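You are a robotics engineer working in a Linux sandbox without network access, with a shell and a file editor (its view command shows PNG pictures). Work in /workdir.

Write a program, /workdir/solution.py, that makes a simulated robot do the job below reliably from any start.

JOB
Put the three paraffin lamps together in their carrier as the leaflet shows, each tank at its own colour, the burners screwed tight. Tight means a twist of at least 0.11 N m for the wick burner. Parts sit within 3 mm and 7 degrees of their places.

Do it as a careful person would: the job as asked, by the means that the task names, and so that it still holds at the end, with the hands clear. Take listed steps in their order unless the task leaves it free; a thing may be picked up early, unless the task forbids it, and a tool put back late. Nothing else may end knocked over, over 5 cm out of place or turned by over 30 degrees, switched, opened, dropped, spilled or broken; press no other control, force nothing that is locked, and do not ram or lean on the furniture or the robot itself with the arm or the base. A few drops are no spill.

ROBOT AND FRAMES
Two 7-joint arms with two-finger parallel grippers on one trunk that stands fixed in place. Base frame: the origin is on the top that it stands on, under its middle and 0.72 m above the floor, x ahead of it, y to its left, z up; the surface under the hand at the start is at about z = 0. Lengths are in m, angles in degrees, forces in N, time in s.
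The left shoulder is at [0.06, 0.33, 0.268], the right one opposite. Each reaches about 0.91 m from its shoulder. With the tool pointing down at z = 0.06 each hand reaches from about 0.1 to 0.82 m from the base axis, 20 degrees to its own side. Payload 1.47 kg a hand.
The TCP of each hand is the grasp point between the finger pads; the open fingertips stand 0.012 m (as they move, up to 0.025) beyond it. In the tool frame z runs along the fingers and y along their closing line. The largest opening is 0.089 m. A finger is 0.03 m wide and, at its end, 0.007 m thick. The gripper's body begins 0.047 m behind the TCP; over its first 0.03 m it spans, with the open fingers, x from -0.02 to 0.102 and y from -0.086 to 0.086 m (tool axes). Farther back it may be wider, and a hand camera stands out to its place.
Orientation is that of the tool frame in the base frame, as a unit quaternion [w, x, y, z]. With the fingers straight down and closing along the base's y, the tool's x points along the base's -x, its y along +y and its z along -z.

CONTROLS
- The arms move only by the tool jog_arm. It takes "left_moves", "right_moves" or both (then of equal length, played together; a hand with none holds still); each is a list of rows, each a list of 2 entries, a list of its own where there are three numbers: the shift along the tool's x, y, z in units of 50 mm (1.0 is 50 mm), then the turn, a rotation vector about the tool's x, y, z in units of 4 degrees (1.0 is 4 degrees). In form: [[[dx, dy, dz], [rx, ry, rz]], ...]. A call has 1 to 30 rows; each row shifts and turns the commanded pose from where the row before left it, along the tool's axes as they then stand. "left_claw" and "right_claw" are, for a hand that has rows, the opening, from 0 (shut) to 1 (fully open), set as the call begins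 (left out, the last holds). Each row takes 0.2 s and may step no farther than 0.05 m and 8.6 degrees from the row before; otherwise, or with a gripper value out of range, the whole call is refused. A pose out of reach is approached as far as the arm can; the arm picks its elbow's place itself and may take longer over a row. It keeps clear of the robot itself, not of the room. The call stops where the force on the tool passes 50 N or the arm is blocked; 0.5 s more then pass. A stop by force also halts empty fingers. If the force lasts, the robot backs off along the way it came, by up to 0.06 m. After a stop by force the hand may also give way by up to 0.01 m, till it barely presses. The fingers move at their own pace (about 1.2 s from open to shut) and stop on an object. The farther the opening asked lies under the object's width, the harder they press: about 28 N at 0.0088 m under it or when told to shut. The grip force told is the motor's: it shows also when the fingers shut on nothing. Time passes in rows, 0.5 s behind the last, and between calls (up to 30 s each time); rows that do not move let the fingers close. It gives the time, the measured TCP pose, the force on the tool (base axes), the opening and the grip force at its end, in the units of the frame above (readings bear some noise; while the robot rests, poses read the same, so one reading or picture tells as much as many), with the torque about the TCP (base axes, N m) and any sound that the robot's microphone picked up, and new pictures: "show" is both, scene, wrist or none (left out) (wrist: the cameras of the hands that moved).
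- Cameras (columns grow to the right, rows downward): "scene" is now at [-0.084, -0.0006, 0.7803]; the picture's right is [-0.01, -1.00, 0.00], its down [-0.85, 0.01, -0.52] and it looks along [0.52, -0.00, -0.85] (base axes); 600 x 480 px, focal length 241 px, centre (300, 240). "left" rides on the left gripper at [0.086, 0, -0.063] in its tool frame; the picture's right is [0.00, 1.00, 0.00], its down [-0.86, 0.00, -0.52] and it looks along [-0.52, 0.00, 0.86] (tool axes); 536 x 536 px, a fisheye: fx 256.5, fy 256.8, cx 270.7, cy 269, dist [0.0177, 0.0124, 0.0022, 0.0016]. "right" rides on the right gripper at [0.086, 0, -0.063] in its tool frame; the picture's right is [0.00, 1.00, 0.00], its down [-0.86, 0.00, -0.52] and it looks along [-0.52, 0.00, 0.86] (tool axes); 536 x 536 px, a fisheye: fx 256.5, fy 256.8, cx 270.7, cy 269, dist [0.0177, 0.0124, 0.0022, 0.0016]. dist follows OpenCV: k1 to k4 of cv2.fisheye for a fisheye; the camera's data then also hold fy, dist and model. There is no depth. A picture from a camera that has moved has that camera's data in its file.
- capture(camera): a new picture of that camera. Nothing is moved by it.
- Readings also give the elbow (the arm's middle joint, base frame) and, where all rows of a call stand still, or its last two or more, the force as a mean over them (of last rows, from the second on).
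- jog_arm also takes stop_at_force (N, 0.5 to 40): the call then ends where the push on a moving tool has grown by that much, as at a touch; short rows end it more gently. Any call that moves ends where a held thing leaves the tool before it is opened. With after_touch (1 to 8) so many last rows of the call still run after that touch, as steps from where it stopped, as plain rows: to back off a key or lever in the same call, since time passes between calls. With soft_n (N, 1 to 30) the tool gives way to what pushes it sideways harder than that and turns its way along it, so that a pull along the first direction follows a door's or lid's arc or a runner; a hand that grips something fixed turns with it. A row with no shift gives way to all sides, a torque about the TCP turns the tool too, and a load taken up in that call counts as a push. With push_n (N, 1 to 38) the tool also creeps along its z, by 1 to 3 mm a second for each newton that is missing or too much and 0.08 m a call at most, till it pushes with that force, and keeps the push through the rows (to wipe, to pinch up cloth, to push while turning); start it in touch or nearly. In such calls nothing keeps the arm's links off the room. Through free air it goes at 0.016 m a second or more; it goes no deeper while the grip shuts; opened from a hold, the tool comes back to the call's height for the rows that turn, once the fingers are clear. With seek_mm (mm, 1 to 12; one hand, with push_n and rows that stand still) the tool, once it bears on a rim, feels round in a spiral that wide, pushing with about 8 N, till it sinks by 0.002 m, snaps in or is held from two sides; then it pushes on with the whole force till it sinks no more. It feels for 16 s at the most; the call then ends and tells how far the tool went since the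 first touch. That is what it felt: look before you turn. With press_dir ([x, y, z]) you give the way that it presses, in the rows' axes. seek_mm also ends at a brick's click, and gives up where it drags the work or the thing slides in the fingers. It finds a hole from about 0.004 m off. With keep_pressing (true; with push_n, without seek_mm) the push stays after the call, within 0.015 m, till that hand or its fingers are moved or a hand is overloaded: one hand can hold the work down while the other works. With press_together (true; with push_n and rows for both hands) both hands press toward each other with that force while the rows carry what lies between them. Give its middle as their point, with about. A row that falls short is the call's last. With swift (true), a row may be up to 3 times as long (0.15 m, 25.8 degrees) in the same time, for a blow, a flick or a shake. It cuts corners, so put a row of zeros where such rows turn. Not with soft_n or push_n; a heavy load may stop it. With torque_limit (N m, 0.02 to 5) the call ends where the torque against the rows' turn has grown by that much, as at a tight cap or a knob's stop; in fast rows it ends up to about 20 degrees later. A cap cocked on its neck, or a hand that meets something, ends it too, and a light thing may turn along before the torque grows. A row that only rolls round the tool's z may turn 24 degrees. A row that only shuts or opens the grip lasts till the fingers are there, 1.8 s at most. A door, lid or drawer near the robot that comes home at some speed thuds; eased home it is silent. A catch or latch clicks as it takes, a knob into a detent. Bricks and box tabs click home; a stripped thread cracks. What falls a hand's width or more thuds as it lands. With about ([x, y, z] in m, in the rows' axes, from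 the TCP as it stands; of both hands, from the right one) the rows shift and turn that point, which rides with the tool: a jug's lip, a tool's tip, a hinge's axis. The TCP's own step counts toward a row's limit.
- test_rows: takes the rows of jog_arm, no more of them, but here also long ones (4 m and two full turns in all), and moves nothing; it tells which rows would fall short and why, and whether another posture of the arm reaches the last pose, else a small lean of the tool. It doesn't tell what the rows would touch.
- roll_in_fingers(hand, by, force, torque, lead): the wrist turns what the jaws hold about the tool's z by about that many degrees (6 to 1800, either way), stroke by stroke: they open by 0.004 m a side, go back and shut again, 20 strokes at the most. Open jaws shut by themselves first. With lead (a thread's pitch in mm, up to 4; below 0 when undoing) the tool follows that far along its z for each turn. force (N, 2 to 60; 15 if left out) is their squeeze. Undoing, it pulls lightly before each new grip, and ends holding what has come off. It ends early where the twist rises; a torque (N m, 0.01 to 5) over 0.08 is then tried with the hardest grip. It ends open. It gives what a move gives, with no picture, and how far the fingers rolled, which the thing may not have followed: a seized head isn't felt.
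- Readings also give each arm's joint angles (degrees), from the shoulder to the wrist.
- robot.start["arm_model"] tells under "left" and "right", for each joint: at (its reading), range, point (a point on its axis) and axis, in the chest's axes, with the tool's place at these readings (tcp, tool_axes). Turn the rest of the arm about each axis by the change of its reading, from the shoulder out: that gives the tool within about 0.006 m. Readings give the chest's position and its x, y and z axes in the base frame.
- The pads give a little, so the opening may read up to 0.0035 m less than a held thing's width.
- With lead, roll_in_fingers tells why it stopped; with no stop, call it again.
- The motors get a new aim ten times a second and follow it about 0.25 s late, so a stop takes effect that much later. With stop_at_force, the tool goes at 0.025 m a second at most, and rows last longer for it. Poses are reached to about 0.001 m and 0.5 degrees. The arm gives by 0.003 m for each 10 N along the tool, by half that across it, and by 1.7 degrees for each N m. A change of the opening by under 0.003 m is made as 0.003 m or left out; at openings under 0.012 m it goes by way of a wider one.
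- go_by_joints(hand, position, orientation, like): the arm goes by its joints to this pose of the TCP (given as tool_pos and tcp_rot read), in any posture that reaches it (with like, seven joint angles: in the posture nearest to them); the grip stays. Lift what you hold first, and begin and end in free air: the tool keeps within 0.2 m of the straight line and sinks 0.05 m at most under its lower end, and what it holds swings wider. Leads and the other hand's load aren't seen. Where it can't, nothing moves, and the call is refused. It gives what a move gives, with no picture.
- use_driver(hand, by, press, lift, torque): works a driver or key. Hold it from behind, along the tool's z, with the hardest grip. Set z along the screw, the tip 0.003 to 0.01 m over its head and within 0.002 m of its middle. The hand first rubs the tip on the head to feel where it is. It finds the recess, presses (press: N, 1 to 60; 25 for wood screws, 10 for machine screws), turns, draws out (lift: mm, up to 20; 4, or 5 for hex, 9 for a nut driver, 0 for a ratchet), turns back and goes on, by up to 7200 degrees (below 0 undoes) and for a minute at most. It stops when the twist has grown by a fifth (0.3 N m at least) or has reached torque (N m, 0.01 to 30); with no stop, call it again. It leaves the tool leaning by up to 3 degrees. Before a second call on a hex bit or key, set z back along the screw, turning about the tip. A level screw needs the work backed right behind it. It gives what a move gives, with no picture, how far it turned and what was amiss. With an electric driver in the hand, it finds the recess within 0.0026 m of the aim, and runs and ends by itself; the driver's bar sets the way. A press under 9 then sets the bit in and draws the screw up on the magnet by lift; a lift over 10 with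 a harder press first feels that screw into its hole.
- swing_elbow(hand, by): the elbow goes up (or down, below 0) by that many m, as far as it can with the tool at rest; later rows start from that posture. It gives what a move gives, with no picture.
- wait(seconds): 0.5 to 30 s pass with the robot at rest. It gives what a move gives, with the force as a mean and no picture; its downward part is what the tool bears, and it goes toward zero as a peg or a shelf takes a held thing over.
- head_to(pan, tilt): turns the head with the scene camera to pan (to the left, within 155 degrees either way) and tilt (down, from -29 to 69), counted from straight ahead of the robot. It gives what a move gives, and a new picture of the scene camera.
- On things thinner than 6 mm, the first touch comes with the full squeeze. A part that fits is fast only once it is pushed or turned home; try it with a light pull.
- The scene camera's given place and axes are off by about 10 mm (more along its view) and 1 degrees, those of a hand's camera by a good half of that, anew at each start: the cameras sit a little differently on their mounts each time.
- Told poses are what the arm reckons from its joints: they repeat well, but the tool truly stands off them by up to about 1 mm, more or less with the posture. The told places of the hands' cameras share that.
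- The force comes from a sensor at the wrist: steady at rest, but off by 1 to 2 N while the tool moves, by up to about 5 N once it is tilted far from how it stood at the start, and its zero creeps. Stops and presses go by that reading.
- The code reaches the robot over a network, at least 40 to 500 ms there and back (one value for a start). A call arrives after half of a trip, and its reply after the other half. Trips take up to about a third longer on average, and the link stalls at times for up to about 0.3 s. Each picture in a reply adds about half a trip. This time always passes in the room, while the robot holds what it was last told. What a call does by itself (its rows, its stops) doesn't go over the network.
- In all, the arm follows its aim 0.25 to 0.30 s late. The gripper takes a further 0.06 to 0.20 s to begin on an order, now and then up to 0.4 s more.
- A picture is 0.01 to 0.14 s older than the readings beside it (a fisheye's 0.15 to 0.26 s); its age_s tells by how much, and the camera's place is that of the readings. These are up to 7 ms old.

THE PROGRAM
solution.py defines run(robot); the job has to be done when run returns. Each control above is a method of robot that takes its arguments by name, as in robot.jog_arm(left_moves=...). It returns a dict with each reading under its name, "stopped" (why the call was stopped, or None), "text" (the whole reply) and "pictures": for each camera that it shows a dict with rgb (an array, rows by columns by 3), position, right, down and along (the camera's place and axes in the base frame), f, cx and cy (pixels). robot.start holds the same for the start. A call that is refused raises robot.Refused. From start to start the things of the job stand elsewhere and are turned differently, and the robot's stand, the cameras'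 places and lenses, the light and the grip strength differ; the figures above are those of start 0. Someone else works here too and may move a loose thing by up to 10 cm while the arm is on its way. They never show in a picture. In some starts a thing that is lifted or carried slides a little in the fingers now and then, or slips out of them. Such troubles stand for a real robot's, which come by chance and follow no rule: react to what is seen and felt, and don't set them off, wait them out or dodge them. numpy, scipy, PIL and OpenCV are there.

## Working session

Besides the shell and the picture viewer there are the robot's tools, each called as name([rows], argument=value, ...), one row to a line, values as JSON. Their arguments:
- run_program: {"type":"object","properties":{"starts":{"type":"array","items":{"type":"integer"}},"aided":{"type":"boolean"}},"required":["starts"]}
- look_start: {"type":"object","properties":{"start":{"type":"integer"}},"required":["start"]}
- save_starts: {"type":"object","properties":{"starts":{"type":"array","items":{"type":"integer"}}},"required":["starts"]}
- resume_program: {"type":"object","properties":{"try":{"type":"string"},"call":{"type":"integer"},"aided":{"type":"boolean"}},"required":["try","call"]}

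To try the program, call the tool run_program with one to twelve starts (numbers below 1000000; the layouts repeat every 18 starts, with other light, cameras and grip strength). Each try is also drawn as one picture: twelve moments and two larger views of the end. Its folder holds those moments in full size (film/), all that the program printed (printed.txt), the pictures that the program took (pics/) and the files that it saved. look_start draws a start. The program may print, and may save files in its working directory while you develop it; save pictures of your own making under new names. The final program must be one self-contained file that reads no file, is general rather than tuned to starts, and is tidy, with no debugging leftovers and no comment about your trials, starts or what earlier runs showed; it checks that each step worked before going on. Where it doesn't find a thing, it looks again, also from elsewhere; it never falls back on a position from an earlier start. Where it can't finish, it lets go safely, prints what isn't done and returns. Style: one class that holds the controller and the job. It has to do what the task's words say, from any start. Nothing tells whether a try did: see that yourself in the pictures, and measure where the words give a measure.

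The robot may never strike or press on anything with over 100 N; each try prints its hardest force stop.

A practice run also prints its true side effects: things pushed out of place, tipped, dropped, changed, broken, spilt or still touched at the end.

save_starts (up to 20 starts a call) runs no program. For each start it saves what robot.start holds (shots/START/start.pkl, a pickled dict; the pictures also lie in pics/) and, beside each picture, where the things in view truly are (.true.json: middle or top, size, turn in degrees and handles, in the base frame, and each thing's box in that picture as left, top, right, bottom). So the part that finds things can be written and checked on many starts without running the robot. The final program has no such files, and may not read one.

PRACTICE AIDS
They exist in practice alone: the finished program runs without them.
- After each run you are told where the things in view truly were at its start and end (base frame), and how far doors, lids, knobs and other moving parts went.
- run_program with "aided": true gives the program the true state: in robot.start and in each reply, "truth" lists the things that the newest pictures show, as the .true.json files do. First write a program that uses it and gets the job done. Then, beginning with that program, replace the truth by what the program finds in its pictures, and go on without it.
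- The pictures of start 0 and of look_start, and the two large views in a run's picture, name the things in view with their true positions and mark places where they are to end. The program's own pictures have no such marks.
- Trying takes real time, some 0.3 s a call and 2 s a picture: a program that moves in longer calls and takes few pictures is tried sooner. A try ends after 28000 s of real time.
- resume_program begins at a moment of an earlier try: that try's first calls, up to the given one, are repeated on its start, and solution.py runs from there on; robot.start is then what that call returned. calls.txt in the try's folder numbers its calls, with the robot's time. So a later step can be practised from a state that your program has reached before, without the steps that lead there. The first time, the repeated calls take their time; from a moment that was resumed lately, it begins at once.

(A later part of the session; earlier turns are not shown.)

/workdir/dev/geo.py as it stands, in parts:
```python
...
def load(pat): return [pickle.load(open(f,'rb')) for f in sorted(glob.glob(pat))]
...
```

```bash
cd /workdir; cat src/e_job.py src/f_plan.py; ls; ls dev; cat dev/t_job.py; cat dev/lg.sh
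```

```text
    # Looking around

    def look(self, hand, opening=None):
        """A view from where the hand is, once it has come to rest."""
        reply = self.set_opening(hand, 0 if self.held[hand] else opening, show="wrist")
        view = self.make_view(hand, reply["pictures"][hand])
        if self.held[hand]:
            self.held[hand].pose = view.tool @ self.held[hand].grip
        return view

    def look_from(self, hand, poses, penalties=0.0, margin=0.012):
        """A list with the view from the most convenient of some tool poses, empty if none can be reached."""
        return [] if self.go_to_best(hand, poses, penalties, margin) is None else [self.look(hand)]

    def look_at(self, hand, point, away, eyes):
        """The same for a view of a point, from another side than the given eyes."""
        ways = [(yaw, pitch) for yaw in range(0, 360, 30) for pitch in (0, -20, 20)]
        poses = [shift(*point) @ turn("z", yaw) @ DOWNWARD @ turn("y", pitch) @ shift(-0.01, 0, -away) for yaw, pitch in ways]
        sights = [(pose @ self.mounts[hand])[:3, 3] - point for pose in poses]
        penalties = [abs(pitch) / 10 + sum(30 * np.exp(-(angle(sight, eye - point) / 22) ** 2) for eye in eyes)
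                     for sight, (_, pitch) in zip(sights, ways)]
        return self.look_from(hand, poses, np.array(penalties))

    def overlook(self, hand, offset=0.0):
        """Views of the hand's side of the table from high up."""
        side, views = 1 if hand == "left" else -1, []
        for x, y, yaw in ((0.02, 0.3, 90), (0.25, 0.38, 0), (0.1, 0.33, -90), (-0.02, 0.42, 180)):
            station = self.room.pose @ shift(x + offset, side * (y - offset), 0.29)
            views += self.look_from(hand, [station @ turn("z", side * yaw + more) @ DOWNWARD @ turn("y", pitch)
                                           for more in (0, -30, 30) for pitch in (0, 12)], margin=0.02)
        return views

    def locate_carrier(self, hand, views):
        """Find the carrier in these views, or else from high up."""
        for y in (0.0, 0.15, -0.15, 0.3, -0.3, None):
            pose = self.find_carrier(views)
            if pose is not None:
                return level(pose)
            if y is not None:
                views = self.look_from(hand, [shift(0.25, y, 0.33) @ turn("z", yaw) @ DOWNWARD for yaw in (0, 30, -30)])
        raise Stuck("the carrier can't be found")

    def calibrate(self, hand, views):
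        """Look at the carrier's strips from all sides, and refine the camera's place with these and the given views."""
        close = []
        for yaws, back in (((0, 20, -20), (0.02, 0, 0.13)), ((90, 70, 110), (0, 0, 0.11)),
                           ((180, 150, -150), (0.04, 0, 0.11)), ((-90, -70, -110), (0, 0, 0.11))):
            close += self.look_from(hand, [self.carrier.pose @ shift(-0.043, 0, 0.028) @ turn("z", yaw) @ DOWNWARD
                                           @ shift(*-np.array(back)) for yaw in yaws])
        self.carrier.pose = self.fit(self.carrier, self.carrier.pose, close + views, [10, 10, 0.01, 0.01, 0.01, 3],
                                     (30, 20, 12, 8, 5, 3, 2, 1, 1), calibrate=hand)
        for view in views:
            self.shade(view)
        return self.likeness(self.carrier, self.carrier.pose, close) > 0.55

    def survey(self):
        """Find the carrier, calibrate both cameras on it, and find what else is on the table."""
        views = [self.make_view(hand, self.robot.start["pictures"][hand]) for hand in HANDS]
        for hand in HANDS:
            if self.tool(hand)[2, 3] < 0.32:
                self.rise(hand, 0.33 - self.tool(hand)[2, 3])
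        self.room.pose = self.carrier.pose = self.locate_carrier("left", views)
        leaflet = Record(kind="leaflet", pose=self.room.pose @ shift(0.133))
        self.things += [self.room, self.carrier, leaflet]
        too_near = -0.47 - (invert(self.room.pose) @ self.tool("right"))[1, 3]
        if too_near > 0:
            self.glide("right", shift(*too_near * self.room.pose[:3, 1]) @ self.tool("right"))
        for hand in ("right", "left"):
            told = self.mounts[hand]
            for _ in range(3):
                views += self.overlook(hand)
                views += self.look_from(hand, [self.carrier.pose @ shift(-0.043, 0, 0.028) @ turn("z", yaw) @ DOWNWARD
                                               @ turn("y", 15) @ shift(-0.03, 0, -0.27) for yaw in (0, 20, -20)])
                if self.calibrate(hand, [view for view in views if view.hand == hand]):
                    break
                self.mounts[hand], views = told, [view for view in views if view.hand != hand]
                self.carrier.pose = self.locate_carrier(hand, [])
            else:
                raise Stuck(f"the {hand} camera can't be calibrated")
            if np.linalg.norm((self.carrier.pose - self.room.pose)[:3, 3]) < 0.03:
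                self.room.pose, leaflet.pose = self.carrier.pose, self.carrier.pose @ shift(0.133)
        leaflet.pose = self.best_fit(leaflet, [leaflet.pose], views, [10, 10, 0.1, 0.1, 2, 3], 15)[1]
        for board, hand in ((self.rack, "left"), (self.rail, "right")):
            for offset in (0.05, -0.1, None):
                if self.locate_board(board, views) or offset is None:
                    break
                views += self.overlook(hand, offset)
        self.things += [self.rack, self.rail, *self.slotted_reflectors()]
        self.take_stock(views)
        self.unexplored = False

    def missing(self):
        """How many parts of each kind have no known whereabouts."""
        counts = {kind: sum(p.kind == kind for p in self.places) - sum(t.kind == kind for t in self.things) for kind in LOOKS}
        return {kind: count for kind, count in counts.items() if count > 0}

    def take_stock(self, views):
        """Note where the boards stand now, and which of the missing parts the views show."""
        for board in (self.rack, self.rail):
            self.locate_board(board, views)
        for kind, count in self.missing().items():
            self.things += self.find_parts(kind, views, 3 + count)[:count]

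    def forget(self, part):
        self.things = [thing for thing in self.things if thing is not part]

    def search(self, hand, around=None):
        """Look for the missing parts: around a point, in a seat below it, and then over the whole table."""
        views, self.unexplored = [], True
        for _ in range(0 if around is None else 4):
            views += self.look_at(hand, np.r_[around[:2], 0.02], 0.2, [view.pose[:3, 3] for view in views])
            if len(views) > 1:
                self.take_stock(views)
            if not self.missing():
                break
        for place in self.places:
            if views and place.kind in self.missing() and self.base(place):
                if np.linalg.norm(self.seat(place)[:2, 3] - around[:2]) < 0.045:
                    self.things += self.find_in_seat(place, views)
        for looker, offset in itertools.product((hand, OTHER[hand]), (0.05, -0.1)):
            if self.missing():
                views = views[-4:] + self.overlook(looker, offset)
                self.take_stock(views)
        self.unexplored = False

    def loose_parts(self):
        taken = [place.part for place in self.places] + list(self.held.values())
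        return [thing for thing in self.things if thing.kind in LOOKS and not any(thing is part for part in taken)]

    def has_gone(self, thing, view):
        pose = self.fit(thing, thing.pose, [view], [3, 3, 1, 2, 2, 3], (5, 3, 2))
        return self.likeness(thing, pose, [view], missed=0, granted=20) < 0.3

    def inspect(self, part, views):
        """Measure a part in close views and check on its neighbours. What is no longer in its place is looked for.

        An upright reflector shows too little to be sure of, so it also counts as gone after two tries in vain.
        """
        spot, slotted = middle(part), part.kind == "reflector" and tilt(part.pose) < 10
        if slotted:
            self.identify_in_slot(part, views)
        else:
            self.identify(part, [part.pose, *resting_poses(part.kind, spot[:2], self.ground(spot))], views)
        there = part.likeness > 0.8 * LOOKS[part.kind].enough
        there = there and (part.tries < 3 if slotted else not self.has_gone(part, views[-1]))
        gone = [other for other in self.loose_parts() if other is not part and other.kind != "reflector"
                and np.linalg.norm(middle(other) - spot) < 0.17 and self.has_gone(other, views[-1])]
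        for thing in gone + ([] if there else [part]):
            self.forget(thing)
            self.phantoms.append(thing)
        if gone or not there:
            self.search(views[-1].hand, middle(gone[0]) if there else spot)
        return there and not gone

    # Seats

    def place(self, step, paint):
        return next(place for place in self.places if (place.step, place.paint) == (step, paint))

    def base(self, place):
        return self.carrier if place.step == "tank" else self.place("tank", place.paint).part

    def seat(self, place):
        return level(self.base(place).pose) @ shift(y=POCKETS[place.paint] * (place.step == "tank")) @ STEPS[place.step].seat

    def relocate(self, thing, pose):
        """Note a thing's new pose, and with it that of all that sits on it."""
        for place in self.places:
            if place.part and self.base(place) is thing:
                self.relocate(place.part, pose @ invert(thing.pose) @ place.part.pose)
        thing.pose = pose

    def measure_base(self, place, view):
        """Refine where the seat's base stands. Tells whether it is about where it was.

        Between tries only a clear change counts, since the same view again and again would add up its error.
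        """
        if self.has_gone(self.carrier, view):
            self.relocate(self.carrier, self.locate_carrier(view.hand, [view]))
            return False
        base = self.base(place)
        pose = self.fit(base, base.pose, [view], [2, 2, 0.05, 0.01, 0.01, 1], (5, 3, 2, 1.5, 1, 1))
        if not (place.bumps and is_at(base, pose, CLEAR_CHANGE, 1.5)):
            self.relocate(base, pose)
        return True

    # Planning

    def hands_for(self, part):
        """Both hands, the nearer one first unless only the other is at work."""
        leftward = middle(part)[1] - self.room.pose[1, 3] + 0.15 * (int(self.is_parked("right")) - int(self.is_parked("left")))
        return HANDS if leftward > 0 else HANDS[::-1]

    def rate_taking(self, hand, part, tools, width):
        """The postures in which to hover before taking a part at each of these tool poses, and the costs."""
        paths = [[tool @ shift(z=-HOVER), tool @ shift(z=-0.02), tool, shift(z=0.05) @ tool] for tool in tools]
        balls = np.vstack([gripper_balls(width + SPARE), gripper_balls(width)])
        postures, costs = self.rate(hand, paths, balls, self.surroundings(hand, [part]))
        for miss in self.misses:
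            costs += 6 * np.exp(-np.sum(((np.array(tools) - miss) * [3, 3, 3, 30]) ** 2, (1, 2)))
        return postures[:, 0], costs

    def rate_setting(self, hand, part, grip, width, goals, entry):
        """The same for setting a held part down at each goal and each of its spins, with the tool poses."""
        tools = [goal @ spin @ grip for goal in goals for spin in spins(part.kind)]
        balls = np.vstack([gripper_balls(width + SPARE), gripper_balls(width)])
        paths = [[shift(z=entry + 0.02) @ tool, shift(z=0.003 * (tilt(goals[0]) > 45)) @ tool] for tool in tools]
        postures, costs = self.rate(hand, paths, balls, self.surroundings(hand, [part]), 0.0005)
        return postures[:, 0], costs, tools

    def stopovers(self, hand, part, lean):
        """Resting poses with this lean, on the bare table near a part, from which the hand can take it more easily."""
        spots = FLOOR_PLAN[::14, ::14].reshape(-1, 2)
        over = np.c_[spots, np.full(len(spots), 0.065)]
        room, reach = distance(over, self.solids([part, self.room])), np.linalg.norm(spots - self.arms[hand].points[1, :2], axis=1)
        costs = np.linalg.norm(spots - middle(part)[:2], axis=1) + 2 * np.abs(reach - 0.38) - 6 * room
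        inside = np.all([self.on_table(over + edge) for edge in 0.08 * np.r_[np.eye(3), -np.eye(3)]], 0)
        goals = [pose for i in [i for i in np.argsort(costs) if room[i] > 0.066 and inside[i]][:6]
                 for pose in resting_poses(part.kind, spots[i], 0) if abs(tilt(pose) - lean) < 1]
        pitch, chosen = max(lean - 40, 0), []
        for way in HOLDS[family(part.kind)]:
            if goals and way.pitches[0] >= 0:
                options = [grip for signed in {pitch, -pitch} for bite in way.bites[:2]
                           for grip in grips(part.kind, way, signed, bite)[::3]]
                costs = self.rate_taking(hand, part, [goal @ grip for goal in goals for grip in options], way.width)[1]
                costs = costs.reshape(len(goals), -1).min(1)
                chosen += [goals[i] for i in np.argsort(costs)[:4] if np.isfinite(costs[i])]
        return chosen

    def plan_with(self, hand, part, goals, final, steepest=180):
        """The cheapest way for a hand to take a part so that it can be set at one of the goals.

        An upright part is held deep between the fingers and, where it goes straight to its seat, in their middle.
        """
        step, best, lying = STEPS[family(part.kind)], Record(cost=np.inf), tilt(part.pose) > 30
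        choices = [(abs(pitch) / 12 + way.cost + (2.5 if lying else 7) * (bite != BITES[0])
                    + 3 * (part.kind == "burner" and bool(pitch or bite[1])), way, pitch, bite)
                   for way in HOLDS[family(part.kind)] for pitch in range(-140, 141, 10) for bite in way.bites
                   if abs(pitch) <= min(way.pitches[not final], steepest)
                   and (lying or bite == way.bites[0] or bite[0] == way.bites[0][0] and not final)]
        for penalty, way, pitch, bite in sorted(choices, key=lambda choice: choice[0]):
            if best.cost < penalty + 4.5 or not goals:
                break
            options = grips(part.kind, way, pitch, bite)
            postures, costs = self.rate_taking(hand, part, [part.pose @ grip for grip in options], way.width)
            for i in np.argsort(costs)[:1 if step.spins > 2 else 2]:
                if penalty + costs[i] + 1 < best.cost:
                    cost = penalty + costs[i] + self.rate_setting(hand, part, options[i], way.width, goals, step.entry)[1].min()
                    if cost < best.cost:
                        best = Record(cost=cost, hand=hand, grip=options[i], way=way, pitch=pitch, goals=goals, final=final,
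                                      posture=postures[i], hover=part.pose @ options[i] @ shift(z=-HOVER))
        return best

    def plan(self, part, place, hands):
        """How to take a part to its seat or, where that can't be done in one go, to a stopover. None if there is no way."""
        leans = [lean for lean in LOOKS[part.kind].tilts[:2] if lean or part.kind != "burner"]
        for lean in [None] * (place is not None) + leans:
            best = Record(cost=np.inf)
            for hand in hands:
                if best.cost > 11:
                    goals = [self.seat(place)] if lean is None else self.stopovers(hand, part, lean)
                    plan = self.plan_with(hand, part, goals, lean is None)
                    plan.cost += 3 * (hand != hands[0])
                    best = min(best, plan, key=lambda plan: plan.cost)
            if np.isfinite(best.cost):
                return best
        return None

    def plan_push(self, hand, part):
        """The cheapest stroke of a hand's shut fingers that shoves a part toward free table."""
        centre, others, paths, penalties = middle(part), self.solids([part, self.room]), [], []
        height = max(centre[2] - 0.004, corners(part)[:, 2].min() + 0.003)
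        for yaw in range(0, 360, 20):
            frame = shift(*centre[:2], height) @ turn("z", yaw)
            track = apply(frame, [(x, 0, 0.01) for x in (0, 0.015, 0.03, 0.045, 0.06)])
            room, behind = distance(track, others), apply(invert(frame), corners(part))[:, 0].min() - 0.012
            if room.min() > min(room[0] - 0.003, 0.03) and self.on_table(apply(frame, [0.13, 0, 0])):
                for back, aside, roll in itertools.product((0, 25), (0, -30, 30), (90, -90)):
                    tool = (frame @ shift(behind, 0, 0.007 * bool(aside)) @ turn("y", -back) @ turn("x", aside)
                            @ turn("z", roll) @ DOWNWARD @ shift(z=-fingertip(0)))
                    paths.append([tool @ shift(z=-HOVER), tool, shift(*0.06 * frame[:3, 0]) @ tool])
                    penalties.append((back + abs(aside)) / 20 - 100 * room[-1])
        if not paths:
            return Record(cost=np.inf)
        postures, costs = self.rate(hand, paths, gripper_balls(0), self.surroundings(hand, [part]))
        best = np.argmin(costs + penalties)
        return Record(cost=costs[best] + penalties[best], hand=hand, posture=postures[best, 0], path=paths[best])

dev
pics
runs
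shots
solution.py
src
start0
view
__pycache__
ba.py
base.py
cal.pkl
cal0.py
calall.py
carr.py
carve1.py
chim.py
colours.py
cover.py
crops.py
curt.py
data.py
dplan.py
dplan2.py
draw.py
ed.py
eflat.py
esurv.py
ev_base.py
ev_held.py
ex1.py
ex2.py
ex3.py
ex4.py
ex5.py
flat.py
g1.py
g2.py
g3.py
g4.py
geo.py
kin.py
lg.sh
m1.py
m2.py
m3.py
m4.py
mkworld.py
mock.py
p1.py
p2.py
p3.py
pv.py
refl1.py
refl2.py
refl3.py
replay.py
shapefit.py
sheet.py
sim.py
simlog.py
sol013.py
stats.py
surv.py
t_carve.py
t_collect.py
t_curt.py
t_descent.py
t_drop.py
t_job.py
t_log.py
t_probe.py
t_resume.py
t_seek.py
t_stress.py
t_tip.py
tclose.py
tplan.py
tpres.py
truth.py
tsurvey.py
v.py
world19.pkl
world20.pkl
world21.pkl
world23.pkl
world24.pkl
world26.pkl
world27.pkl
world28.pkl
world30.pkl
world31.pkl
world33.pkl
world35.pkl
    # dev
import pickle, time, traceback
np.set_printoptions(precision=4,suppress=True,linewidth=200)
def kind_of(t):
    n=t['name']
    if 'rail' in n or 'rack' in n or 'board' in n: return None
    return n.split()[0]+' tank' if 'tank' in n else 'burner' if 'wick' in n else 'dome' if 'dome' in n else 'chimney' if 'glass' in n else 'reflector' if 'reflector' in n else 'carrier' if 'carrier' in n else None
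CEN=dict(tank=[.0053,0,.023],burner=[0,0,.03],dome=[0,0,.0125],chimney=[0,0,.048],reflector=[0,0,.0465],carrier=[0,0,.026])
CAMERA_MOUNT = np.array([[0, -0.8556, -0.5176, 0.0864], [1, 0, 0, 0], [0, -0.5176, 0.8556, -0.0632], [0, 0, 0, 1]])
def mm(v): return '['+' '.join('%.1f'%(x*1e3) for x in v)+']'
def six(d): return mm(d[:3,3])+'<'+' '.join('%.1f'%x for x in Rotation.from_matrix(d[:3,:3]).as_rotvec(degrees=True))+'>'
class Logged(LampJob):
    limit=2400
    def __init__(s,robot):
        s.log=open('log.txt','w'); s.snaps=open('snaps.pkl','wb'); s.t0=time.time(); s.ncall=0; s.truth=robot.start.get('truth') or []; s.errors=0; s.story=[]
        super().__init__(robot); pickle.dump(robot.start,s.snaps)
    def note(s,*a): print(*a,file=s.log); s.log.flush()
    def say(s,*a): s.note('**',*a); s.story.append(' '.join(map(str,a)))
    def command(s,name,**k):
        if s.reading.get('clock',0)>s.limit: s.limit=1e9; raise Stuck('time')
        t=time.time(); h=k.get('hand') or k.get('camera') or ('left' if 'left_moves' in k else 'right'); s.ncall+=1
        try: o=super().command(name,**k)
        except s.robot.Refused as e:
            s.say('REFUSED',s.ncall,name); s.note(h,'from',s.reading[h+'_joint angles'],'to',np.round(k.get('like',[]),1).tolist(),np.round(k.get('position',[]),3),str(e)[:300]); raise
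        r=s.reading; extra={a:(round(b,3) if isinstance(b,float) else b) for a,b in k.items() if a not in('hand','position','orientation','like','camera') and not a.endswith('_moves')}
        s.truth=o.get('truth') or s.truth; off=np.abs(np.array(k['like'])-r[h+'_joint angles']).max() if 'like' in k else 0
        s.note(' ',s.ncall,'%.1f'%r['clock'],name[:4],h[0],r[h+'_tool_pos'],np.round(r[h+'_joint angles']).astype(int).tolist(),'w',r[h+'_gripper_width'],'F',r[h+'_contact_force'],extra or '','OFF %s'%np.round(k['like']).astype(int).tolist() if off>12 else '',(o.get('stopped') or '')[:160],[(a,b) for a,b in o.items() if 'sound' in a or 'hear' in a] or '')
        if name=='roll_in_fingers' or 'heard' in o['text'] or 'thud' in o['text']: s.note('TEXT',o['text'][:900].replace('\n',' '))
        if o.get('stopped') and 'as much as was asked' not in o['stopped'] and 'bears again' not in o['stopped'] and name!='roll_in_fingers': s.say('STOPPED',s.ncall,name,o['stopped'][:70])
        if o.get('pictures'):
            for hand,p in o['pictures'].items():
                cv2.imwrite('p%04d.png'%s.ncall,np.ascontiguousarray(p['rgb'][:,:,::-1]))
                pickle.dump(dict(call=s.ncall,hand=hand,pic={a:b for a,b in p.items() if a!='rgb'},truth=o.get('truth'),reading={a:b for a,b in r.items() if a not in('pictures','truth','text')},
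                    things=[vars(t) for t in s.things],held={a:[i for i,t in enumerate(s.things) if t is b] for a,b in s.held.items()},mounts=s.mounts,stack=[f.name for f in traceback.extract_stack()[-7:-1]]),s.snaps); s.snaps.flush()
        return o
    def true(s,part,pose=None,frame=None):
        pose=part.pose if pose is None else pose; c=apply(pose,CEN[family(part.kind)]); T=[t for t in s.truth if kind_of(t)==part.kind]
        if not T: return 'unseen'
        t=min(T,key=lambda t:np.linalg.norm(t['centre']-c)); d=t['centre']-c
        return 'true-est '+mm(d if frame is None else d@frame[:3,:3])+' tilt %d/%.1f yaw %d/%.1f'%(t['tilt'],tilt(pose),t['yaw'],heading(pose[:3,0])-90)
    def survey(s):
        super().survey(); s.note('SURVEY',s.missing(),[six(invert(CAMERA_MOUNT)@s.mounts[h]) for h in HANDS])
        for t in s.things[1:]: s.note('   ',t.kind,six(t.pose),round(getattr(t,'likeness',0),2))
        if s.missing(): s.say('missing',s.missing())
    def plan(s,part,place,hands):
        t=time.process_time(); p=super().plan(part,place,hands)
        s.note('PLAN',part.kind,middle(part).round(3),'tilt %.0f'%tilt(part.pose),p and(p.hand,'pitch',p.pitch,'cost %.1f'%p.cost,p.final,'w%.0f'%(p.way.width*1e3)),'cpu %.1f'%(time.process_time()-t))
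        if p is None: s.say('NOPLAN',s.ncall,part.kind)
        return p
    def travel(s,h,g):
        r=super().travel(h,g)
        if not r: s.say('NOROUTE',s.ncall,h); s.note(np.degrees(g).round())
        return r
    def identify(s,part,poses,views):
        r=super().identify(part,poses,views)
        if not s.unexplored: s.note('IDENT',part.kind,'%.2f'%part.likeness,s.true(part))
        return r
    def search(s,*a): s.say('SEARCH',s.ncall,s.missing()); super().search(*a); s.say('->',s.ncall,s.missing())
    def grasp(s,part,plan):
        r=super().grasp(part,plan); T=s.tool(plan.hand)
        s.note('GRASP',r,s.opening(plan.hand),r and six(part.grip@plan.grip),r and s.true(part,T@part.grip,T))
        if not r: s.say('MISSED',s.ncall,part.kind)
        return r
    def measure_held(s,view,again=False):
        part=s.held[view.hand]; g=part.grip; before=s.true(part,view.tool@g,view.tool); super().measure_held(view,again); c=CEN[family(part.kind)]
        s.note('HELD',part.kind,'prior:',before,'| moved',mm(apply(part.grip,c)-apply(g,c)),'foot',mm(part.grip[:3,3]-g[:3,3]),'like %.2f'%s.likeness(part,part.pose,[view]),'swung %.1f'%angle(g[:3,2],part.grip[:3,2]))
        if angle(g[:3,2],part.grip[:3,2])>1.5: s.say('swung',s.ncall,part.kind,'%.0f'%angle(g[:3,2],part.grip[:3,2]))
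    def measure_base(s,place,view):
        b=s.base(place); P=b.pose; r=super().measure_base(place,view)
        s.note('BASE',b.kind,r,six(invert(level(P))@level(b.pose)),'like %.2f'%s.likeness(b,b.pose,[view]),s.true(b))
        if not r: s.say('CARRIER MOVED',s.ncall)
        return r
    def lower(s,hand,goal,entry,push):
        g0=super().lower(hand,goal,entry,push); g=-0.099 if g0 is None else g0; part=s.held[hand]; s.note('LOWER',part.kind,'gap %.1f'%(g*1e3),'off',mm(((s.tool(hand)@part.grip)-goal)[:2,3]),s.true(part,s.tool(hand)@part.grip))
        if g>STEPS[family(part.kind)].slack or g0 is None: s.say('rim',s.ncall,family(part.kind),'%.0f'%(g*1e3))
        return g0
    def ease_in(s,hand,goal,feel):
        g=super().ease_in(hand,goal,feel); s.say('feel' if feel else 'press','%.0f'%(g*1e3)); return g
    def screw(s,hand,place):
        z=s.tool(hand)[2,3]; r=super().screw(hand,place); s.note('SCREW',r,place.turned,'sank %.1f'%((z-s.tool(hand)[2,3])*1e3))
        if not r: s.say('NOT TIGHT',s.ncall)
        return r
    def is_seated(s,place,part,view):
        n=s.ncall; r=super().is_seated(place,part,view); s.note('CONFIRM',place.paint,part.kind,r,six(invert(s.seat(place))@part.pose),'like %.2f'%s.likeness(part,part.pose,[view]),s.true(part,s.seat(place)))
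        if not r or s.ncall>n: s.say('confirm',s.ncall,part.kind,r)
        return r
    def retake(s,place): s.say('RETAKE',s.ncall,place.paint,place.step); super().retake(place)
    def take_off(s,place): s.note('TAKEOFF',place.paint,bool(place.part)); super().take_off(place)
    def push_aside(s,part): s.say('PUSH',s.ncall,part.kind); super().push_aside(part)
    def stands_upright(s,seat,view):
        r=super().stands_upright(seat,view); s.note('TIPPED',not r,s.true(Record(kind='reflector',pose=seat)))
        if not r: s.say('tipped',s.ncall)
        return r
    def identify_in_slot(s,part,views):
        r=super().identify_in_slot(part,views); s.note('SLOT','%.2f'%part.likeness,s.true(part)); return r
    def has_lost(s,hand):
        k=s.held[hand].kind
        if s.opening(hand)<0.5*s.held[hand].width: s.say('LOST',s.ncall,k)
        return super().has_lost(hand)
    def install(s,part,place):
        s.note('INSTALL',place and place.paint,part.kind,s.reading['clock'])
        try: super().install(part,place)
        except (Stuck,s.robot.Refused): raise
        except Exception:
            s.errors+=1; s.say('ERROR',s.ncall,traceback.format_exc()[-400:])
            if s.errors>2 or any(s.held.values()): raise Stuck('errors')
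def run(robot):
    j=Logged(robot)
    try: j.run()
    finally: print('real',round(time.time()-j.t0),'sim',j.reading['clock'],'calls',j.ncall,'; '.join(j.story)[:900])
#!/bin/bash
# usage: lg.sh run from to [all]
f=$(ls -d /workdir/runs/$1*)/log.txt
awk -v a=$2 -v b=$3 '/^  [0-9]+ [0-9.]+ /{n=$1} n>=a&&n<=b' $f | sed -e 's/true-est/t-e/g; s/ | reading-view.*//; s/; the commanded pose.*//; s/the push on the tool grew by as much as was asked.*/TOUCH/; s/  */ /g' | { [ -z "$4" ] && grep -v '^ [0-9]* [0-9.]* ' || cat; } | cut -c1-${W:-230}
```

```bash
cd /workdir; ls runs | tail -30; ls runs/$(ls runs | grep 027 | head -1) | head; grep -l RETAKE runs/02[4-7]*/log.txt | while read f; do echo $f $(grep -c RETAKE $f); done
```

```text
021_start140
021_start142
021_start143
025_start0
025_start1
025_start19
026_start1016
026_start1022
026_start1023
026_start1030
026_start1032
026_start1041
026_start1045
026_start1057
026_start12
026_start132
026_start15
026_start7
027_start144
027_start147
027_start148
027_start149
027_start150
027_start151
027_start152
027_start154
027_start155
027_start158
027_start159
027_start160
calls.txt
film
film.png
log.txt
p0009.png
p0012.png
p0015.png
p0017.png
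p0021.png
p0023.png
runs/026_start1016/log.txt 1
runs/026_start1030/log.txt 1
runs/026_start1057/log.txt 1
runs/026_start12/log.txt 1
runs/026_start7/log.txt 1
runs/027_start144/log.txt 4
runs/027_start147/log.txt 1
runs/027_start148/log.txt 2
runs/027_start149/log.txt 2
runs/027_start150/log.txt 1
runs/027_start151/log.txt 2
runs/027_start152/log.txt 3
runs/027_start154/log.txt 7
runs/027_start155/log.txt 3
runs/027_start158/log.txt 7
runs/027_start159/log.txt 2
runs/027_start160/log.txt 5
```

```bash
cd /workdir; f=runs/027_start154/log.txt; grep -n 'RETAKE\|TIPPED\|INSTALL' $f | cut -c1-200 | tail -60
```

```text
74:INSTALL blue blue tank 89.9
100:INSTALL green green tank 153.4
128:INSTALL red red tank 191.0
155:INSTALL blue burner 225.9
183:INSTALL green burner 337.9
206:** RETAKE 139 green burner
218:INSTALL red burner 453.6
248:INSTALL red dome 572.9
274:INSTALL green dome 604.1
299:INSTALL green dome 643.5
325:INSTALL blue dome 675.8
351:INSTALL red reflector 707.6
374:INSTALL green reflector 736.3
399:INSTALL blue reflector 768.4
428:TIPPED True true-est [-2.9 -0.6 -0.5] tilt 5/0.0 yaw -90/-90.3
434:TIPPED False true-est [-0.5 -1.0 0.5] tilt 0/0.0 yaw -90/-90.2
438:TIPPED False true-est [0.3 0.5 0.5] tilt 0/0.0 yaw -90/-90.0
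439:** RETAKE 290 red reflector
454:TIPPED False true-est [-0.6 -0.5 0.5] tilt 0/0.0 yaw -90/-90.0
458:TIPPED False true-est [-0.1 0.7 0.5] tilt 0/0.0 yaw -90/-90.0
462:TIPPED True true-est [2.2 -0.5 -0.5] tilt 5/0.0 yaw -90/-90.3
465:** RETAKE 304 red reflector
480:TIPPED False true-est [-0.2 -0.8 0.5] tilt 0/0.0 yaw -90/-89.9
484:TIPPED False true-est [0.2 0.6 0.5] tilt 0/0.0 yaw -90/-90.0
488:TIPPED True true-est [1.9 -0.4 -0.5] tilt 4/0.0 yaw -90/-90.3
491:** RETAKE 318 red reflector
506:TIPPED False true-est [-0.3 -0.7 0.5] tilt 0/0.0 yaw -90/-89.8
510:TIPPED False true-est [0.1 0.8 0.5] tilt 0/0.0 yaw -90/-89.9
514:TIPPED False true-est [0.7 -0.6 0.5] tilt 2/0.0 yaw -90/-90.3
515:INSTALL red chimney 875.5
563:INSTALL green chimney 929.4
589:INSTALL blue chimney 962.2
622:TIPPED False true-est [-0.4 -0.1 0.5] tilt 0/0.0 yaw -90/-89.9
626:TIPPED False true-est [-0.2 0.9 0.5] tilt 0/0.0 yaw -90/-89.9
630:TIPPED True true-est [2.7 -1.1 -0.5] tilt 5/0.0 yaw -90/-90.1
633:INSTALL None chimney 1009.1
655:** RETAKE 418 red reflector
670:TIPPED False true-est [-0.4 0.2 0.5] tilt 0/0.0 yaw -90/-89.9
674:TIPPED False true-est [0.2 0.4 0.5] tilt 0/0.0 yaw -90/-89.8
678:TIPPED True true-est [-2.9 -1.3 -0.5] tilt 5/0.0 yaw -90/-90.1
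681:** RETAKE 432 red reflector
696:TIPPED False true-est [-0.4 0.2 0.5] tilt 0/0.0 yaw -90/-89.9
700:TIPPED False true-est [0.3 0.4 0.5] tilt 0/0.0 yaw -90/-89.7
704:TIPPED True true-est [3.5 -0.8 -0.5] tilt 5/0.0 yaw -90/-90.0
707:** RETAKE 446 red reflector
722:TIPPED False true-est [-0.0 0.3 0.5] tilt 0/0.0 yaw -90/-89.9
726:TIPPED False true-est [0.2 0.6 0.5] tilt 0/0.0 yaw -90/-89.8
727:INSTALL red chimney 1106.8
755:TIPPED False true-est [-0.6 0.5 0.5] tilt 0/0.0 yaw -90/-90.0
759:TIPPED False true-est [0.3 0.4 0.5] tilt 0/0.0 yaw -90/-89.7
```

```bash
cd /workdir; f=runs/027_start154/log.txt; sed -n '351,373p;439,490p' $f | sed -e 's/true-est/t-e/g; s/ | reading-view.*//; s/; the commanded pose.*//; s/the push on the tool grew by as much as was asked.*/TOUCH/; s/  */ /g' | cut -c1-220; tail -40 runs/027_start154/printed.txt
```

```text
INSTALL red reflector 707.6
PLAN reflector [ 0.439 -0.387 0.074] tilt 0 ('right', 'pitch', 0, 'cost 3.1', True, 'w3') cpu 0.1
 235 710.5 go_b r [0.4308, -0.3917, 0.171] [-17, -14, 7, 141, 2, 53, -41] w 0.0371 F [-0.4, 0.3, -0.1] 
 236 711.2 jog_ r [0.4307, -0.3913, 0.171] [-17, -14, 7, 141, 2, 53, -41] w 0.0371 F [-0.3, 0.3, -0.1] {'show': 'wrist'} 
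 237 714.5 go_b r [0.4387, -0.3867, 0.1531] [-18, -11, 9, 141, 2, 49, 79] w 0.0371 F [-0.3, 0.8, -0.6] 
 238 715.7 jog_ r [0.4387, -0.3867, 0.153] [-18, -11, 9, 141, 2, 49, 79] w 0.0133 F [-0.3, 0.9, -0.4] {'show': 'wrist', 'right_claw': 0.146} 
SLOT 0.42 t-e [-0.0 -0.4 0.6] tilt 1/1.7 yaw -90/-89.8
PLAN reflector [ 0.436 -0.387 0.074] tilt 2 ('right', 'pitch', 0, 'cost 3.0', True, 'w3') cpu 0.0
 239 718.9 jog_ r [0.436, -0.3871, 0.0912] [-18, -4, 10, 148, 1, 35, 80] w 0.0133 F [-0.5, 0.9, -0.1] {'stop_at_force': 8} 
 240 720.3 jog_ r [0.4359, -0.387, 0.0912] [-18, -4, 10, 148, 1, 35, 80] w 0.0031 F [-0.5, 0.4, 0.0] {'right_claw': 0.0} 
GRASP True 0.0031 [-0.3 0.0 -1.2]<0.0 -0.4 0.0> t-e [0.4 -0.1 -0.6] tilt 2/1.5 yaw -90/-89.8
 241 721.5 jog_ r [0.4355, -0.3867, 0.1635] [-18, -14, 9, 143, 3, 49, 79] w 0.0031 F [-0.4, 0.5, -0.3] 
 242 723.8 go_b r [0.4699, -0.14, 0.1695] [11, 0, 14, 127, 0, 52, 114] w 0.0031 F [-0.5, 0.6, -0.4] 
 243 725.3 go_b r [0.338, 0.1095, 0.1576] [52, 14, 7, 111, -2, 55, 150] w 0.0031 F [-0.4, 0.7, -0.5] 
 244 726.9 jog_ r [0.337, 0.1097, 0.1571] [52, 14, 7, 111, -2, 55, 150] w 0.0031 F [-0.6, 0.4, -0.3] {'show': 'wrist', 'right_claw': 0.0} 
BASE red tank True [-0.0 0.1 0.0]<0.0 0.0 0.0> like 0.33 t-e [0.3 0.4 0.0] tilt 0/0.0 yaw -88/-90.3
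HELD reflector prior: t-e [0.0 -0.1 0.3] tilt 0/0.2 yaw -90/-90.5 | moved [0.0 0.0 0.0] foot [0.0 0.0 0.0] like 0.17 swung 0.0
 245 727.8 jog_ r [0.3373, 0.1105, 0.1446] [52, 15, 7, 112, -2, 53, 150] w 0.0031 F [-0.5, 0.2, -0.5] 
 246 733.1 jog_ r [0.3384, 0.1102, 0.1196] [52, 17, 7, 114, -3, 50, 150] w 0.0031 F [0.1, 0.4, 0.6] {'stop_at_force': 5} stopped in row 24 (right hand): the force on the tool changed by as much as was asked
LOWER reflector gap 0.3 off [0.9 0.1] t-e [-0.4 -0.6 0.2] tilt 0/0.1 yaw -90/-90.5
 247 733.9 jog_ r [0.3383, 0.1102, 0.1196] [52, 17, 7, 114, -3, 50, 150] w 0.0031 F [0.1, 0.4, 0.3] {'right_claw': 0.0} 
 248 735.1 jog_ r [0.3382, 0.1102, 0.1196] [52, 17, 6, 114, -3, 49, 151] w 0.0129 F [0.0, 0.3, 0.1] {'right_claw': 0.147} 
 249 736.3 jog_ r [0.3374, 0.1096, 0.1797] [52, 12, 7, 110, -2, 58, 150] w 0.0129 F [-0.4, 0.2, -0.6] 
** RETAKE 290 red reflector
 291 814.5 go_b r [0.3376, 0.1109, 0.1985] [40, 12, 20, 108, -4, 61, 151] w 0.0129 F [-0.7, 0.5, -0.3] 
 292 815.7 jog_ r [0.3376, 0.1107, 0.1984] [40, 12, 19, 108, -4, 61, 152] w 0.0258 F [-0.2, 0.9, -0.2] {'show': 'wrist', 'right_claw': 0.292} 
BASE red tank True [0.4 -0.1 -0.0]<0.0 0.0 -0.0> like 0.20 t-e [0.4 -0.6 0.0] tilt 0/0.0 yaw -90/-90.4
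 293 818.9 jog_ r [0.338, 0.1105, 0.1384] [40, 16, 19, 113, -6, 52, 152] w 0.0258 F [-0.3, 0.0, -0.1] {'stop_at_force': 8} 
 294 820.5 jog_ r [0.338, 0.1105, 0.1384] [40, 16, 19, 113, -6, 52, 152] w 0.0027 F [-0.3, 0.1, -0.5] {'right_claw': 0.0} 
GRASP True 0.0027 [0.0 0.0 -0.1]<0.0 -0.0 0.0> t-e [0.5 -0.0 17.5] tilt 0/0.0 yaw -90/-90.0
 295 821.3 jog_ r [0.3392, 0.1108, 0.1428] [40, 16, 19, 112, -6, 53, 153] w 0.0027 F [-0.9, 0.4, -0.8] 
 296 823.3 jog_ r [0.3384, 0.1104, 0.1386] [40, 16, 19, 113, -6, 52, 153] w 0.0027 F [-0.5, 0.6, 0.5] {'stop_at_force': 5} stopped in row 7 (right hand): the force on the tool changed by as much as was asked
LOWER reflector gap 0.2 off [0.1 -0.1] t-e [-0.4 -0.4 -17.7] tilt 1/0.0 yaw -91/-90.5
 297 824.5 jog_ r [0.3384, 0.1104, 0.1385] [40, 16, 19, 113, -6, 52, 153] w 0.0129 F [-0.4, 0.7, 0.0] {'right_claw': 0.143} 
 298 825.6 jog_ r [0.3377, 0.11, 0.1982] [40, 12, 19, 108, -4, 61, 151] w 0.0129 F [-0.3, 0.5, -0.6] 
 299 826.6 go_b r [0.3393, 0.0961, 0.2291] [39, 8, 19, 108, -3, 65, 149] w 0.0129 F [-0.1, 0.3, -0.1] 
 300 827.4 jog_ r [0.3394, 0.0963, 0.2293] [39, 8, 19, 108, -3, 65, 149] w 0.0129 F [-0.1, 0.5, 0.3] {'show': 'wrist'} 
BASE green tank True [0.1 -0.6 0.0]<0.0 0.0 0.2> like 0.56 t-e [-0.9 0.5 0.0] tilt 0/0.0 yaw -90/-90.0
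TIPPED False t-e [-0.6 -0.5 0.5] tilt 0/0.0 yaw -90/-90.0
 301 828.8 go_b r [0.3396, -0.0232, 0.2051] [38, 4, 17, 115, -13, 78, 149] w 0.0129 F [-0.9, 0.5, -0.5] 
 302 829.6 jog_ r [0.3397, -0.0233, 0.2051] [38, 4, 17, 115, -13, 78, 149] w 0.0129 F [-0.7, 0.6, -0.6] {'show': 'wrist'} 
BASE blue tank True [0.4 -0.2 0.0]<0.0 0.0 0.1> like 0.41 t-e [-1.4 -0.3 -0.0] tilt 0/0.0 yaw -89/-90.0
TIPPED False t-e [-0.1 0.7 0.5] tilt 0/0.0 yaw -90/-90.0
 303 831.9 go_b r [0.2997, 0.1804, 0.2288] [50, 19, 17, 94, -6, 68, 129] w 0.0129 F [-0.9, 0.2, -0.3] 
 304 833.4 jog_ r [0.2985, 0.1807, 0.2287] [50, 19, 17, 94, -6, 68, 129] w 0.0129 F [-0.2, 0.3, -0.2] {'show': 'wrist'} 
BASE red tank True [0.5 -0.0 0.0]<0.0 0.0 0.1> like 0.40 t-e [-0.1 -0.6 0.0] tilt 0/0.0 yaw -90/-90.3
TIPPED True t-e [2.2 -0.5 -0.5] tilt 5/0.0 yaw -90/-90.3
** tipped 304
TAKEOFF red False
** RETAKE 304 red reflector
 305 834.9 go_b r [0.3388, 0.1104, 0.1987] [47, 12, 11, 108, -3, 61, 150] w 0.0129 F [-0.8, 0.7, -0.3] 
 306 836.1 jog_ r [0.3389, 0.1102, 0.1984] [47, 12, 11, 108, -3, 61, 150] w 0.0258 F [-0.8, 0.5, -0.5] {'show': 'wrist', 'right_claw': 0.292} 
BASE red tank True [-0.1 0.1 0.0]<0.0 0.0 -0.1> like 0.24 t-e [-0.0 -0.7 0.0] tilt 0/0.0 yaw -90/-90.4
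 307 839.2 jog_ r [0.3388, 0.1112, 0.1378] [47, 16, 11, 113, -4, 52, 151] w 0.0258 F [-0.6, 0.3, -0.4] {'stop_at_force': 8} 
 308 841.0 jog_ r [0.3385, 0.1109, 0.1386] [47, 16, 11, 113, -4, 52, 151] w 0.0027 F [-0.6, 0.3, -0.4] {'right_claw': 0.0} 
GRASP True 0.0027 [0.3 0.0 0.1]<0.0 -0.0 0.0> t-e [0.6 0.5 17.5] tilt 1/0.0 yaw -90/-90.2
 309 841.8 jog_ r [0.3384, 0.1109, 0.1417] [47, 15, 11, 113, -4, 52, 151] w 0.0027 F [-0.4, 0.0, -0.6] 
 310 843.8 jog_ r [0.3389, 0.1117, 0.1386] [47, 16, 11, 113, -4, 52, 151] w 0.0027 F [-0.6, 0.9, 0.5] {'stop_at_force': 5} stopped in row 7 (right hand): the force on the tool changed by as much as was asked
LOWER reflector gap -0.0 off [0.2 0.8] t-e [0.1 -1.4 -17.5] tilt 1/0.0 yaw -91/-90.6
 311 845.0 jog_ r [0.3389, 0.1117, 0.1385] [47, 16, 11, 113, -4, 52, 151] w 0.0129 F [-0.6, 1.2, -0.1] {'right_claw': 0.143} 
 312 846.1 jog_ r [0.3384, 0.1107, 0.1988] [47, 11, 12, 108, -2, 61, 150] w 0.0129 F [-0.6, 0.2, -0.4] 
 313 847.1 go_b r [0.3394, 0.0957, 0.2291] [46, 8, 11, 108, -2, 65, 148] w 0.0129 F [-0.3, 0.7, -0.8] 
 314 847.9 jog_ r [0.3393, 0.0961, 0.2291] [46, 8, 11, 108, -2, 65, 148] w 0.0129 F [-0.2, 0.5, -0.4] {'show': 'wrist'} 
BASE green tank True [-0.4 0.2 0.0]<0.0 0.0 0.1> like 0.55 t-e [-0.5 0.2 0.0] tilt 0/0.0 yaw -90/-89.9
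TIPPED False t-e [-0.2 -0.8 0.5] tilt 0/0.0 yaw -90/-89.9
 315 850.0 go_b r [0.339, -0.023, 0.205] [45, 4, 10, 115, -12, 78, 148] w 0.0129 F [-0.9, 0.8, -0.4] 
 316 851.6 jog_ r [0.3391, -0.023, 0.205] [45, 4, 10, 115, -12, 78, 148] w 0.0129 F [-0.6, 0.8, -0.4] {'show': 'wrist'} 
BASE blue tank True [-0.3 0.1 0.0]<0.0 0.0 -0.0> like 0.36 t-e [-1.1 -0.4 -0.0] tilt 0/0.0 yaw -89/-90.0
TIPPED False t-e [0.2 0.6 0.5] tilt 0/0.0 yaw -90/-90.0
 317 853.8 go_b r [0.2993, 0.181, 0.2292] [56, 18, 10, 94, -4, 68, 128] w 0.0129 F [-0.3, 0.3, -0.2] 
 318 855.4 jog_ r [0.2993, 0.1809, 0.2292] [56, 18, 10, 94, -4, 68, 128] w 0.0129 F [-0.4, 0.0, -0.2] {'show': 'wrist'} 
BASE red tank True [0.4 -0.2 0.0]<0.0 0.0 0.1> like 0.40 t-e [-0.4 -0.5 0.0] tilt 0/0.0 yaw -90/-90.3
TIPPED True t-e [1.9 -0.4 -0.5] tilt 4/0.0 yaw -90/-90.3
** tipped 318
TAKEOFF red False
The three lamps are put together.
real 4064 sim 1146.5 calls 480 RETAKE 139 green burner; tipped 286; RETAKE 290 red reflector; tipped 304; RETAKE 304 red reflector; tipped 318; RETAKE 318 red reflector; rim 345 chimney 18; press 18; rim 350 chimney 18; press 18; rim 355 chimney 19; press 0; tipped 403; RETAKE 418 red reflector; tipped 432; RETAKE 432 red reflector; tipped 446; RETAKE 446 red reflector
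```

```bash
cd /workdir; python3 - <<'E'
import pickle
f=open('runs/027_start154/snaps.pkl','rb'); st=pickle.load(f)
S=[]
while True:
    try: S.append(pickle.load(f))
    except EOFError: break
for s in S:
    if s['call']>225:
        T=[t for t in (s['truth'] or []) if 'reflector' in t['name'] or 'red' in t['name']]
        print(s['call'],s['stack'][-3:],[(t['name'][:14],[round(float(x),4) for x in t['centre']],t['tilt'],t['yaw']) for t in T if t['centre'][1]>0.0 or 1][:4] if s['call'] in range(280,330) else '')
print(S[-1]['truth'][0])
E
```

```text
228 ['insert', 'look', 'set_opening'] 
234 ['finish', 'look', 'set_opening'] 
236 ['look_from', 'look', 'set_opening'] 
238 ['approach', 'look', 'set_opening'] 
244 ['insert', 'look', 'set_opening'] 
252 ['look_from', 'look', 'set_opening'] 
254 ['approach', 'look', 'set_opening'] 
261 ['insert', 'look', 'set_opening'] 
270 ['look_from', 'look', 'set_opening'] 
273 ['approach', 'look', 'set_opening'] 
279 ['insert', 'look', 'set_opening'] 
286 ['look_from', 'look', 'set_opening'] [('red lamp tank', [0.312, 0.11, 0.037], 0, -90.0), ('reflector', [0.339, -0.08, 0.083], 0, -90.0), ('reflector', [0.338, 0.014, 0.083], 0, -90.0), ('reflector', [0.335, 0.11, 0.082], 5, -90.0)]
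288 ['look_from', 'look', 'set_opening'] [('red lamp tank', [0.312, 0.11, 0.037], 0, -90.0), ('reflector', [0.339, -0.08, 0.083], 0, -90.0), ('reflector', [0.338, 0.014, 0.083], 0, -90.0), ('reflector', [0.335, 0.11, 0.082], 5, -90.0)]
290 ['look_from', 'look', 'set_opening'] [('red lamp tank', [0.312, 0.11, 0.037], 0, -90.0), ('reflector', [0.339, -0.08, 0.083], 0, -90.0), ('reflector', [0.338, 0.014, 0.083], 0, -90.0), ('reflector', [0.335, 0.11, 0.082], 5, -90.0)]
292 ['retake', 'look', 'set_opening'] [('red lamp tank', [0.312, 0.11, 0.037], 0, -90.0), ('reflector', [0.339, -0.08, 0.083], 0, -90.0), ('reflector', [0.338, 0.014, 0.083], 0, -90.0), ('reflector', [0.335, 0.11, 0.082], 5, -90.0)]
300 ['look_from', 'look', 'set_opening'] [('red lamp tank', [0.312, 0.11, 0.037], 0, -90.0), ('reflector', [0.339, -0.08, 0.083], 0, -90.0), ('reflector', [0.338, 0.014, 0.083], 0, -90.0), ('reflector', [0.341, 0.11, 0.082], 5, -90.0)]
302 ['look_from', 'look', 'set_opening'] [('red lamp tank', [0.312, 0.11, 0.037], 0, -90.0), ('reflector', [0.339, -0.08, 0.083], 0, -90.0), ('reflector', [0.338, 0.014, 0.083], 0, -90.0), ('reflector', [0.341, 0.11, 0.082], 5, -90.0)]
304 ['look_from', 'look', 'set_opening'] [('red lamp tank', [0.312, 0.11, 0.037], 0, -90.0), ('reflector', [0.339, -0.08, 0.083], 0, -90.0), ('reflector', [0.338, 0.014, 0.083], 0, -90.0), ('reflector', [0.341, 0.11, 0.082], 5, -90.0)]
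306 ['retake', 'look', 'set_opening'] [('red lamp tank', [0.312, 0.11, 0.037], 0, -90.0), ('reflector', [0.339, -0.08, 0.083], 0, -90.0), ('reflector', [0.338, 0.014, 0.083], 0, -90.0), ('reflector', [0.341, 0.11, 0.082], 5, -90.0)]
314 ['look_from', 'look', 'set_opening'] [('red lamp tank', [0.312, 0.11, 0.037], 0, -90.0), ('reflector', [0.339, -0.08, 0.083], 0, -90.0), ('reflector', [0.338, 0.014, 0.083], 0, -90.0), ('reflector', [0.341, 0.11, 0.082], 4, -90.0)]
316 ['look_from', 'look', 'set_opening'] [('red lamp tank', [0.312, 0.11, 0.037], 0, -90.0), ('reflector', [0.339, -0.08, 0.083], 0, -90.0), ('reflector', [0.338, 0.014, 0.083], 0, -90.0), ('reflector', [0.341, 0.11, 0.082], 4, -90.0)]
318 ['look_from', 'look', 'set_opening'] [('red lamp tank', [0.312, 0.11, 0.037], 0, -90.0), ('reflector', [0.339, -0.08, 0.083], 0, -90.0), ('reflector', [0.338, 0.014, 0.083], 0, -90.0), ('reflector', [0.341, 0.11, 0.082], 4, -90.0)]
320 ['retake', 'look', 'set_opening'] [('red lamp tank', [0.312, 0.11, 0.037], 0, -90.0), ('reflector', [0.339, -0.08, 0.083], 0, -90.0), ('reflector', [0.338, 0.014, 0.083], 0, -90.0), ('reflector', [0.341, 0.11, 0.082], 4, -90.0)]
328 ['look_from', 'look', 'set_opening'] [('red lamp tank', [0.312, 0.11, 0.037], 0, -90.0), ('reflector', [0.339, -0.08, 0.083], 0, -90.0), ('reflector', [0.338, 0.014, 0.083], 0, -90.0), ('reflector', [0.34, 0.11, 0.083], 2, -90.0)]
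330 ['look_from', 'look', 'set_opening'] 
332 ['look_from', 'look', 'set_opening'] 
335 ['look_from', 'look', 'set_opening'] 
337 ['approach', 'look', 'set_opening'] 
343 ['insert', 'look', 'set_opening'] 
348 ['insert', 'look', 'set_opening'] 
353 ['insert', 'look', 'set_opening'] 
359 ['finish', 'look', 'set_opening'] 
362 ['look_from', 'look', 'set_opening'] 
364 ['approach', 'look', 'set_opening'] 
370 ['insert', 'look', 'set_opening'] 
376 ['finish', 'look', 'set_opening'] 
380 ['look_from', 'look', 'set_opening'] 
384 ['approach', 'look', 'set_opening'] 
391 ['insert', 'look', 'set_opening'] 
397 ['finish', 'look', 'set_opening'] 
399 ['look_from', 'look', 'set_opening'] 
401 ['look_from', 'look', 'set_opening'] 
403 ['look_from', 'look', 'set_opening'] 
406 ['look_from', 'look', 'set_opening'] 
408 ['approach', 'look', 'set_opening'] 
414 ['put_down', 'look', 'set_opening'] 
420 ['retake', 'look', 'set_opening'] 
428 ['look_from', 'look', 'set_opening'] 
430 ['look_from', 'look', 'set_opening'] 
432 ['look_from', 'look', 'set_opening'] 
434 ['retake', 'look', 'set_opening'] 
442 ['look_from', 'look', 'set_opening'] 
444 ['look_from', 'look', 'set_opening'] 
446 ['look_from', 'look', 'set_opening'] 
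448 ['retake', 'look', 'set_opening'] 
456 ['look_from', 'look', 'set_opening'] 
458 ['look_from', 'look', 'set_opening'] 
461 ['look_from', 'look', 'set_opening'] 
463 ['approach', 'look', 'set_opening'] 
468 ['insert', 'look', 'set_opening'] 
474 ['finish', 'look', 'set_opening'] 
476 ['look_from', 'look', 'set_opening'] 
478 ['look_from', 'look', 'set_opening'] 
{'name': 'lamp carrier', 'centre': [0.31, 0.015, 0.026], 'size': [0.3, 0.1, 0.052], 'yaw': -90.0, 'tilt': 0, 'foot_top_z': [0.0, 0.052]}
```

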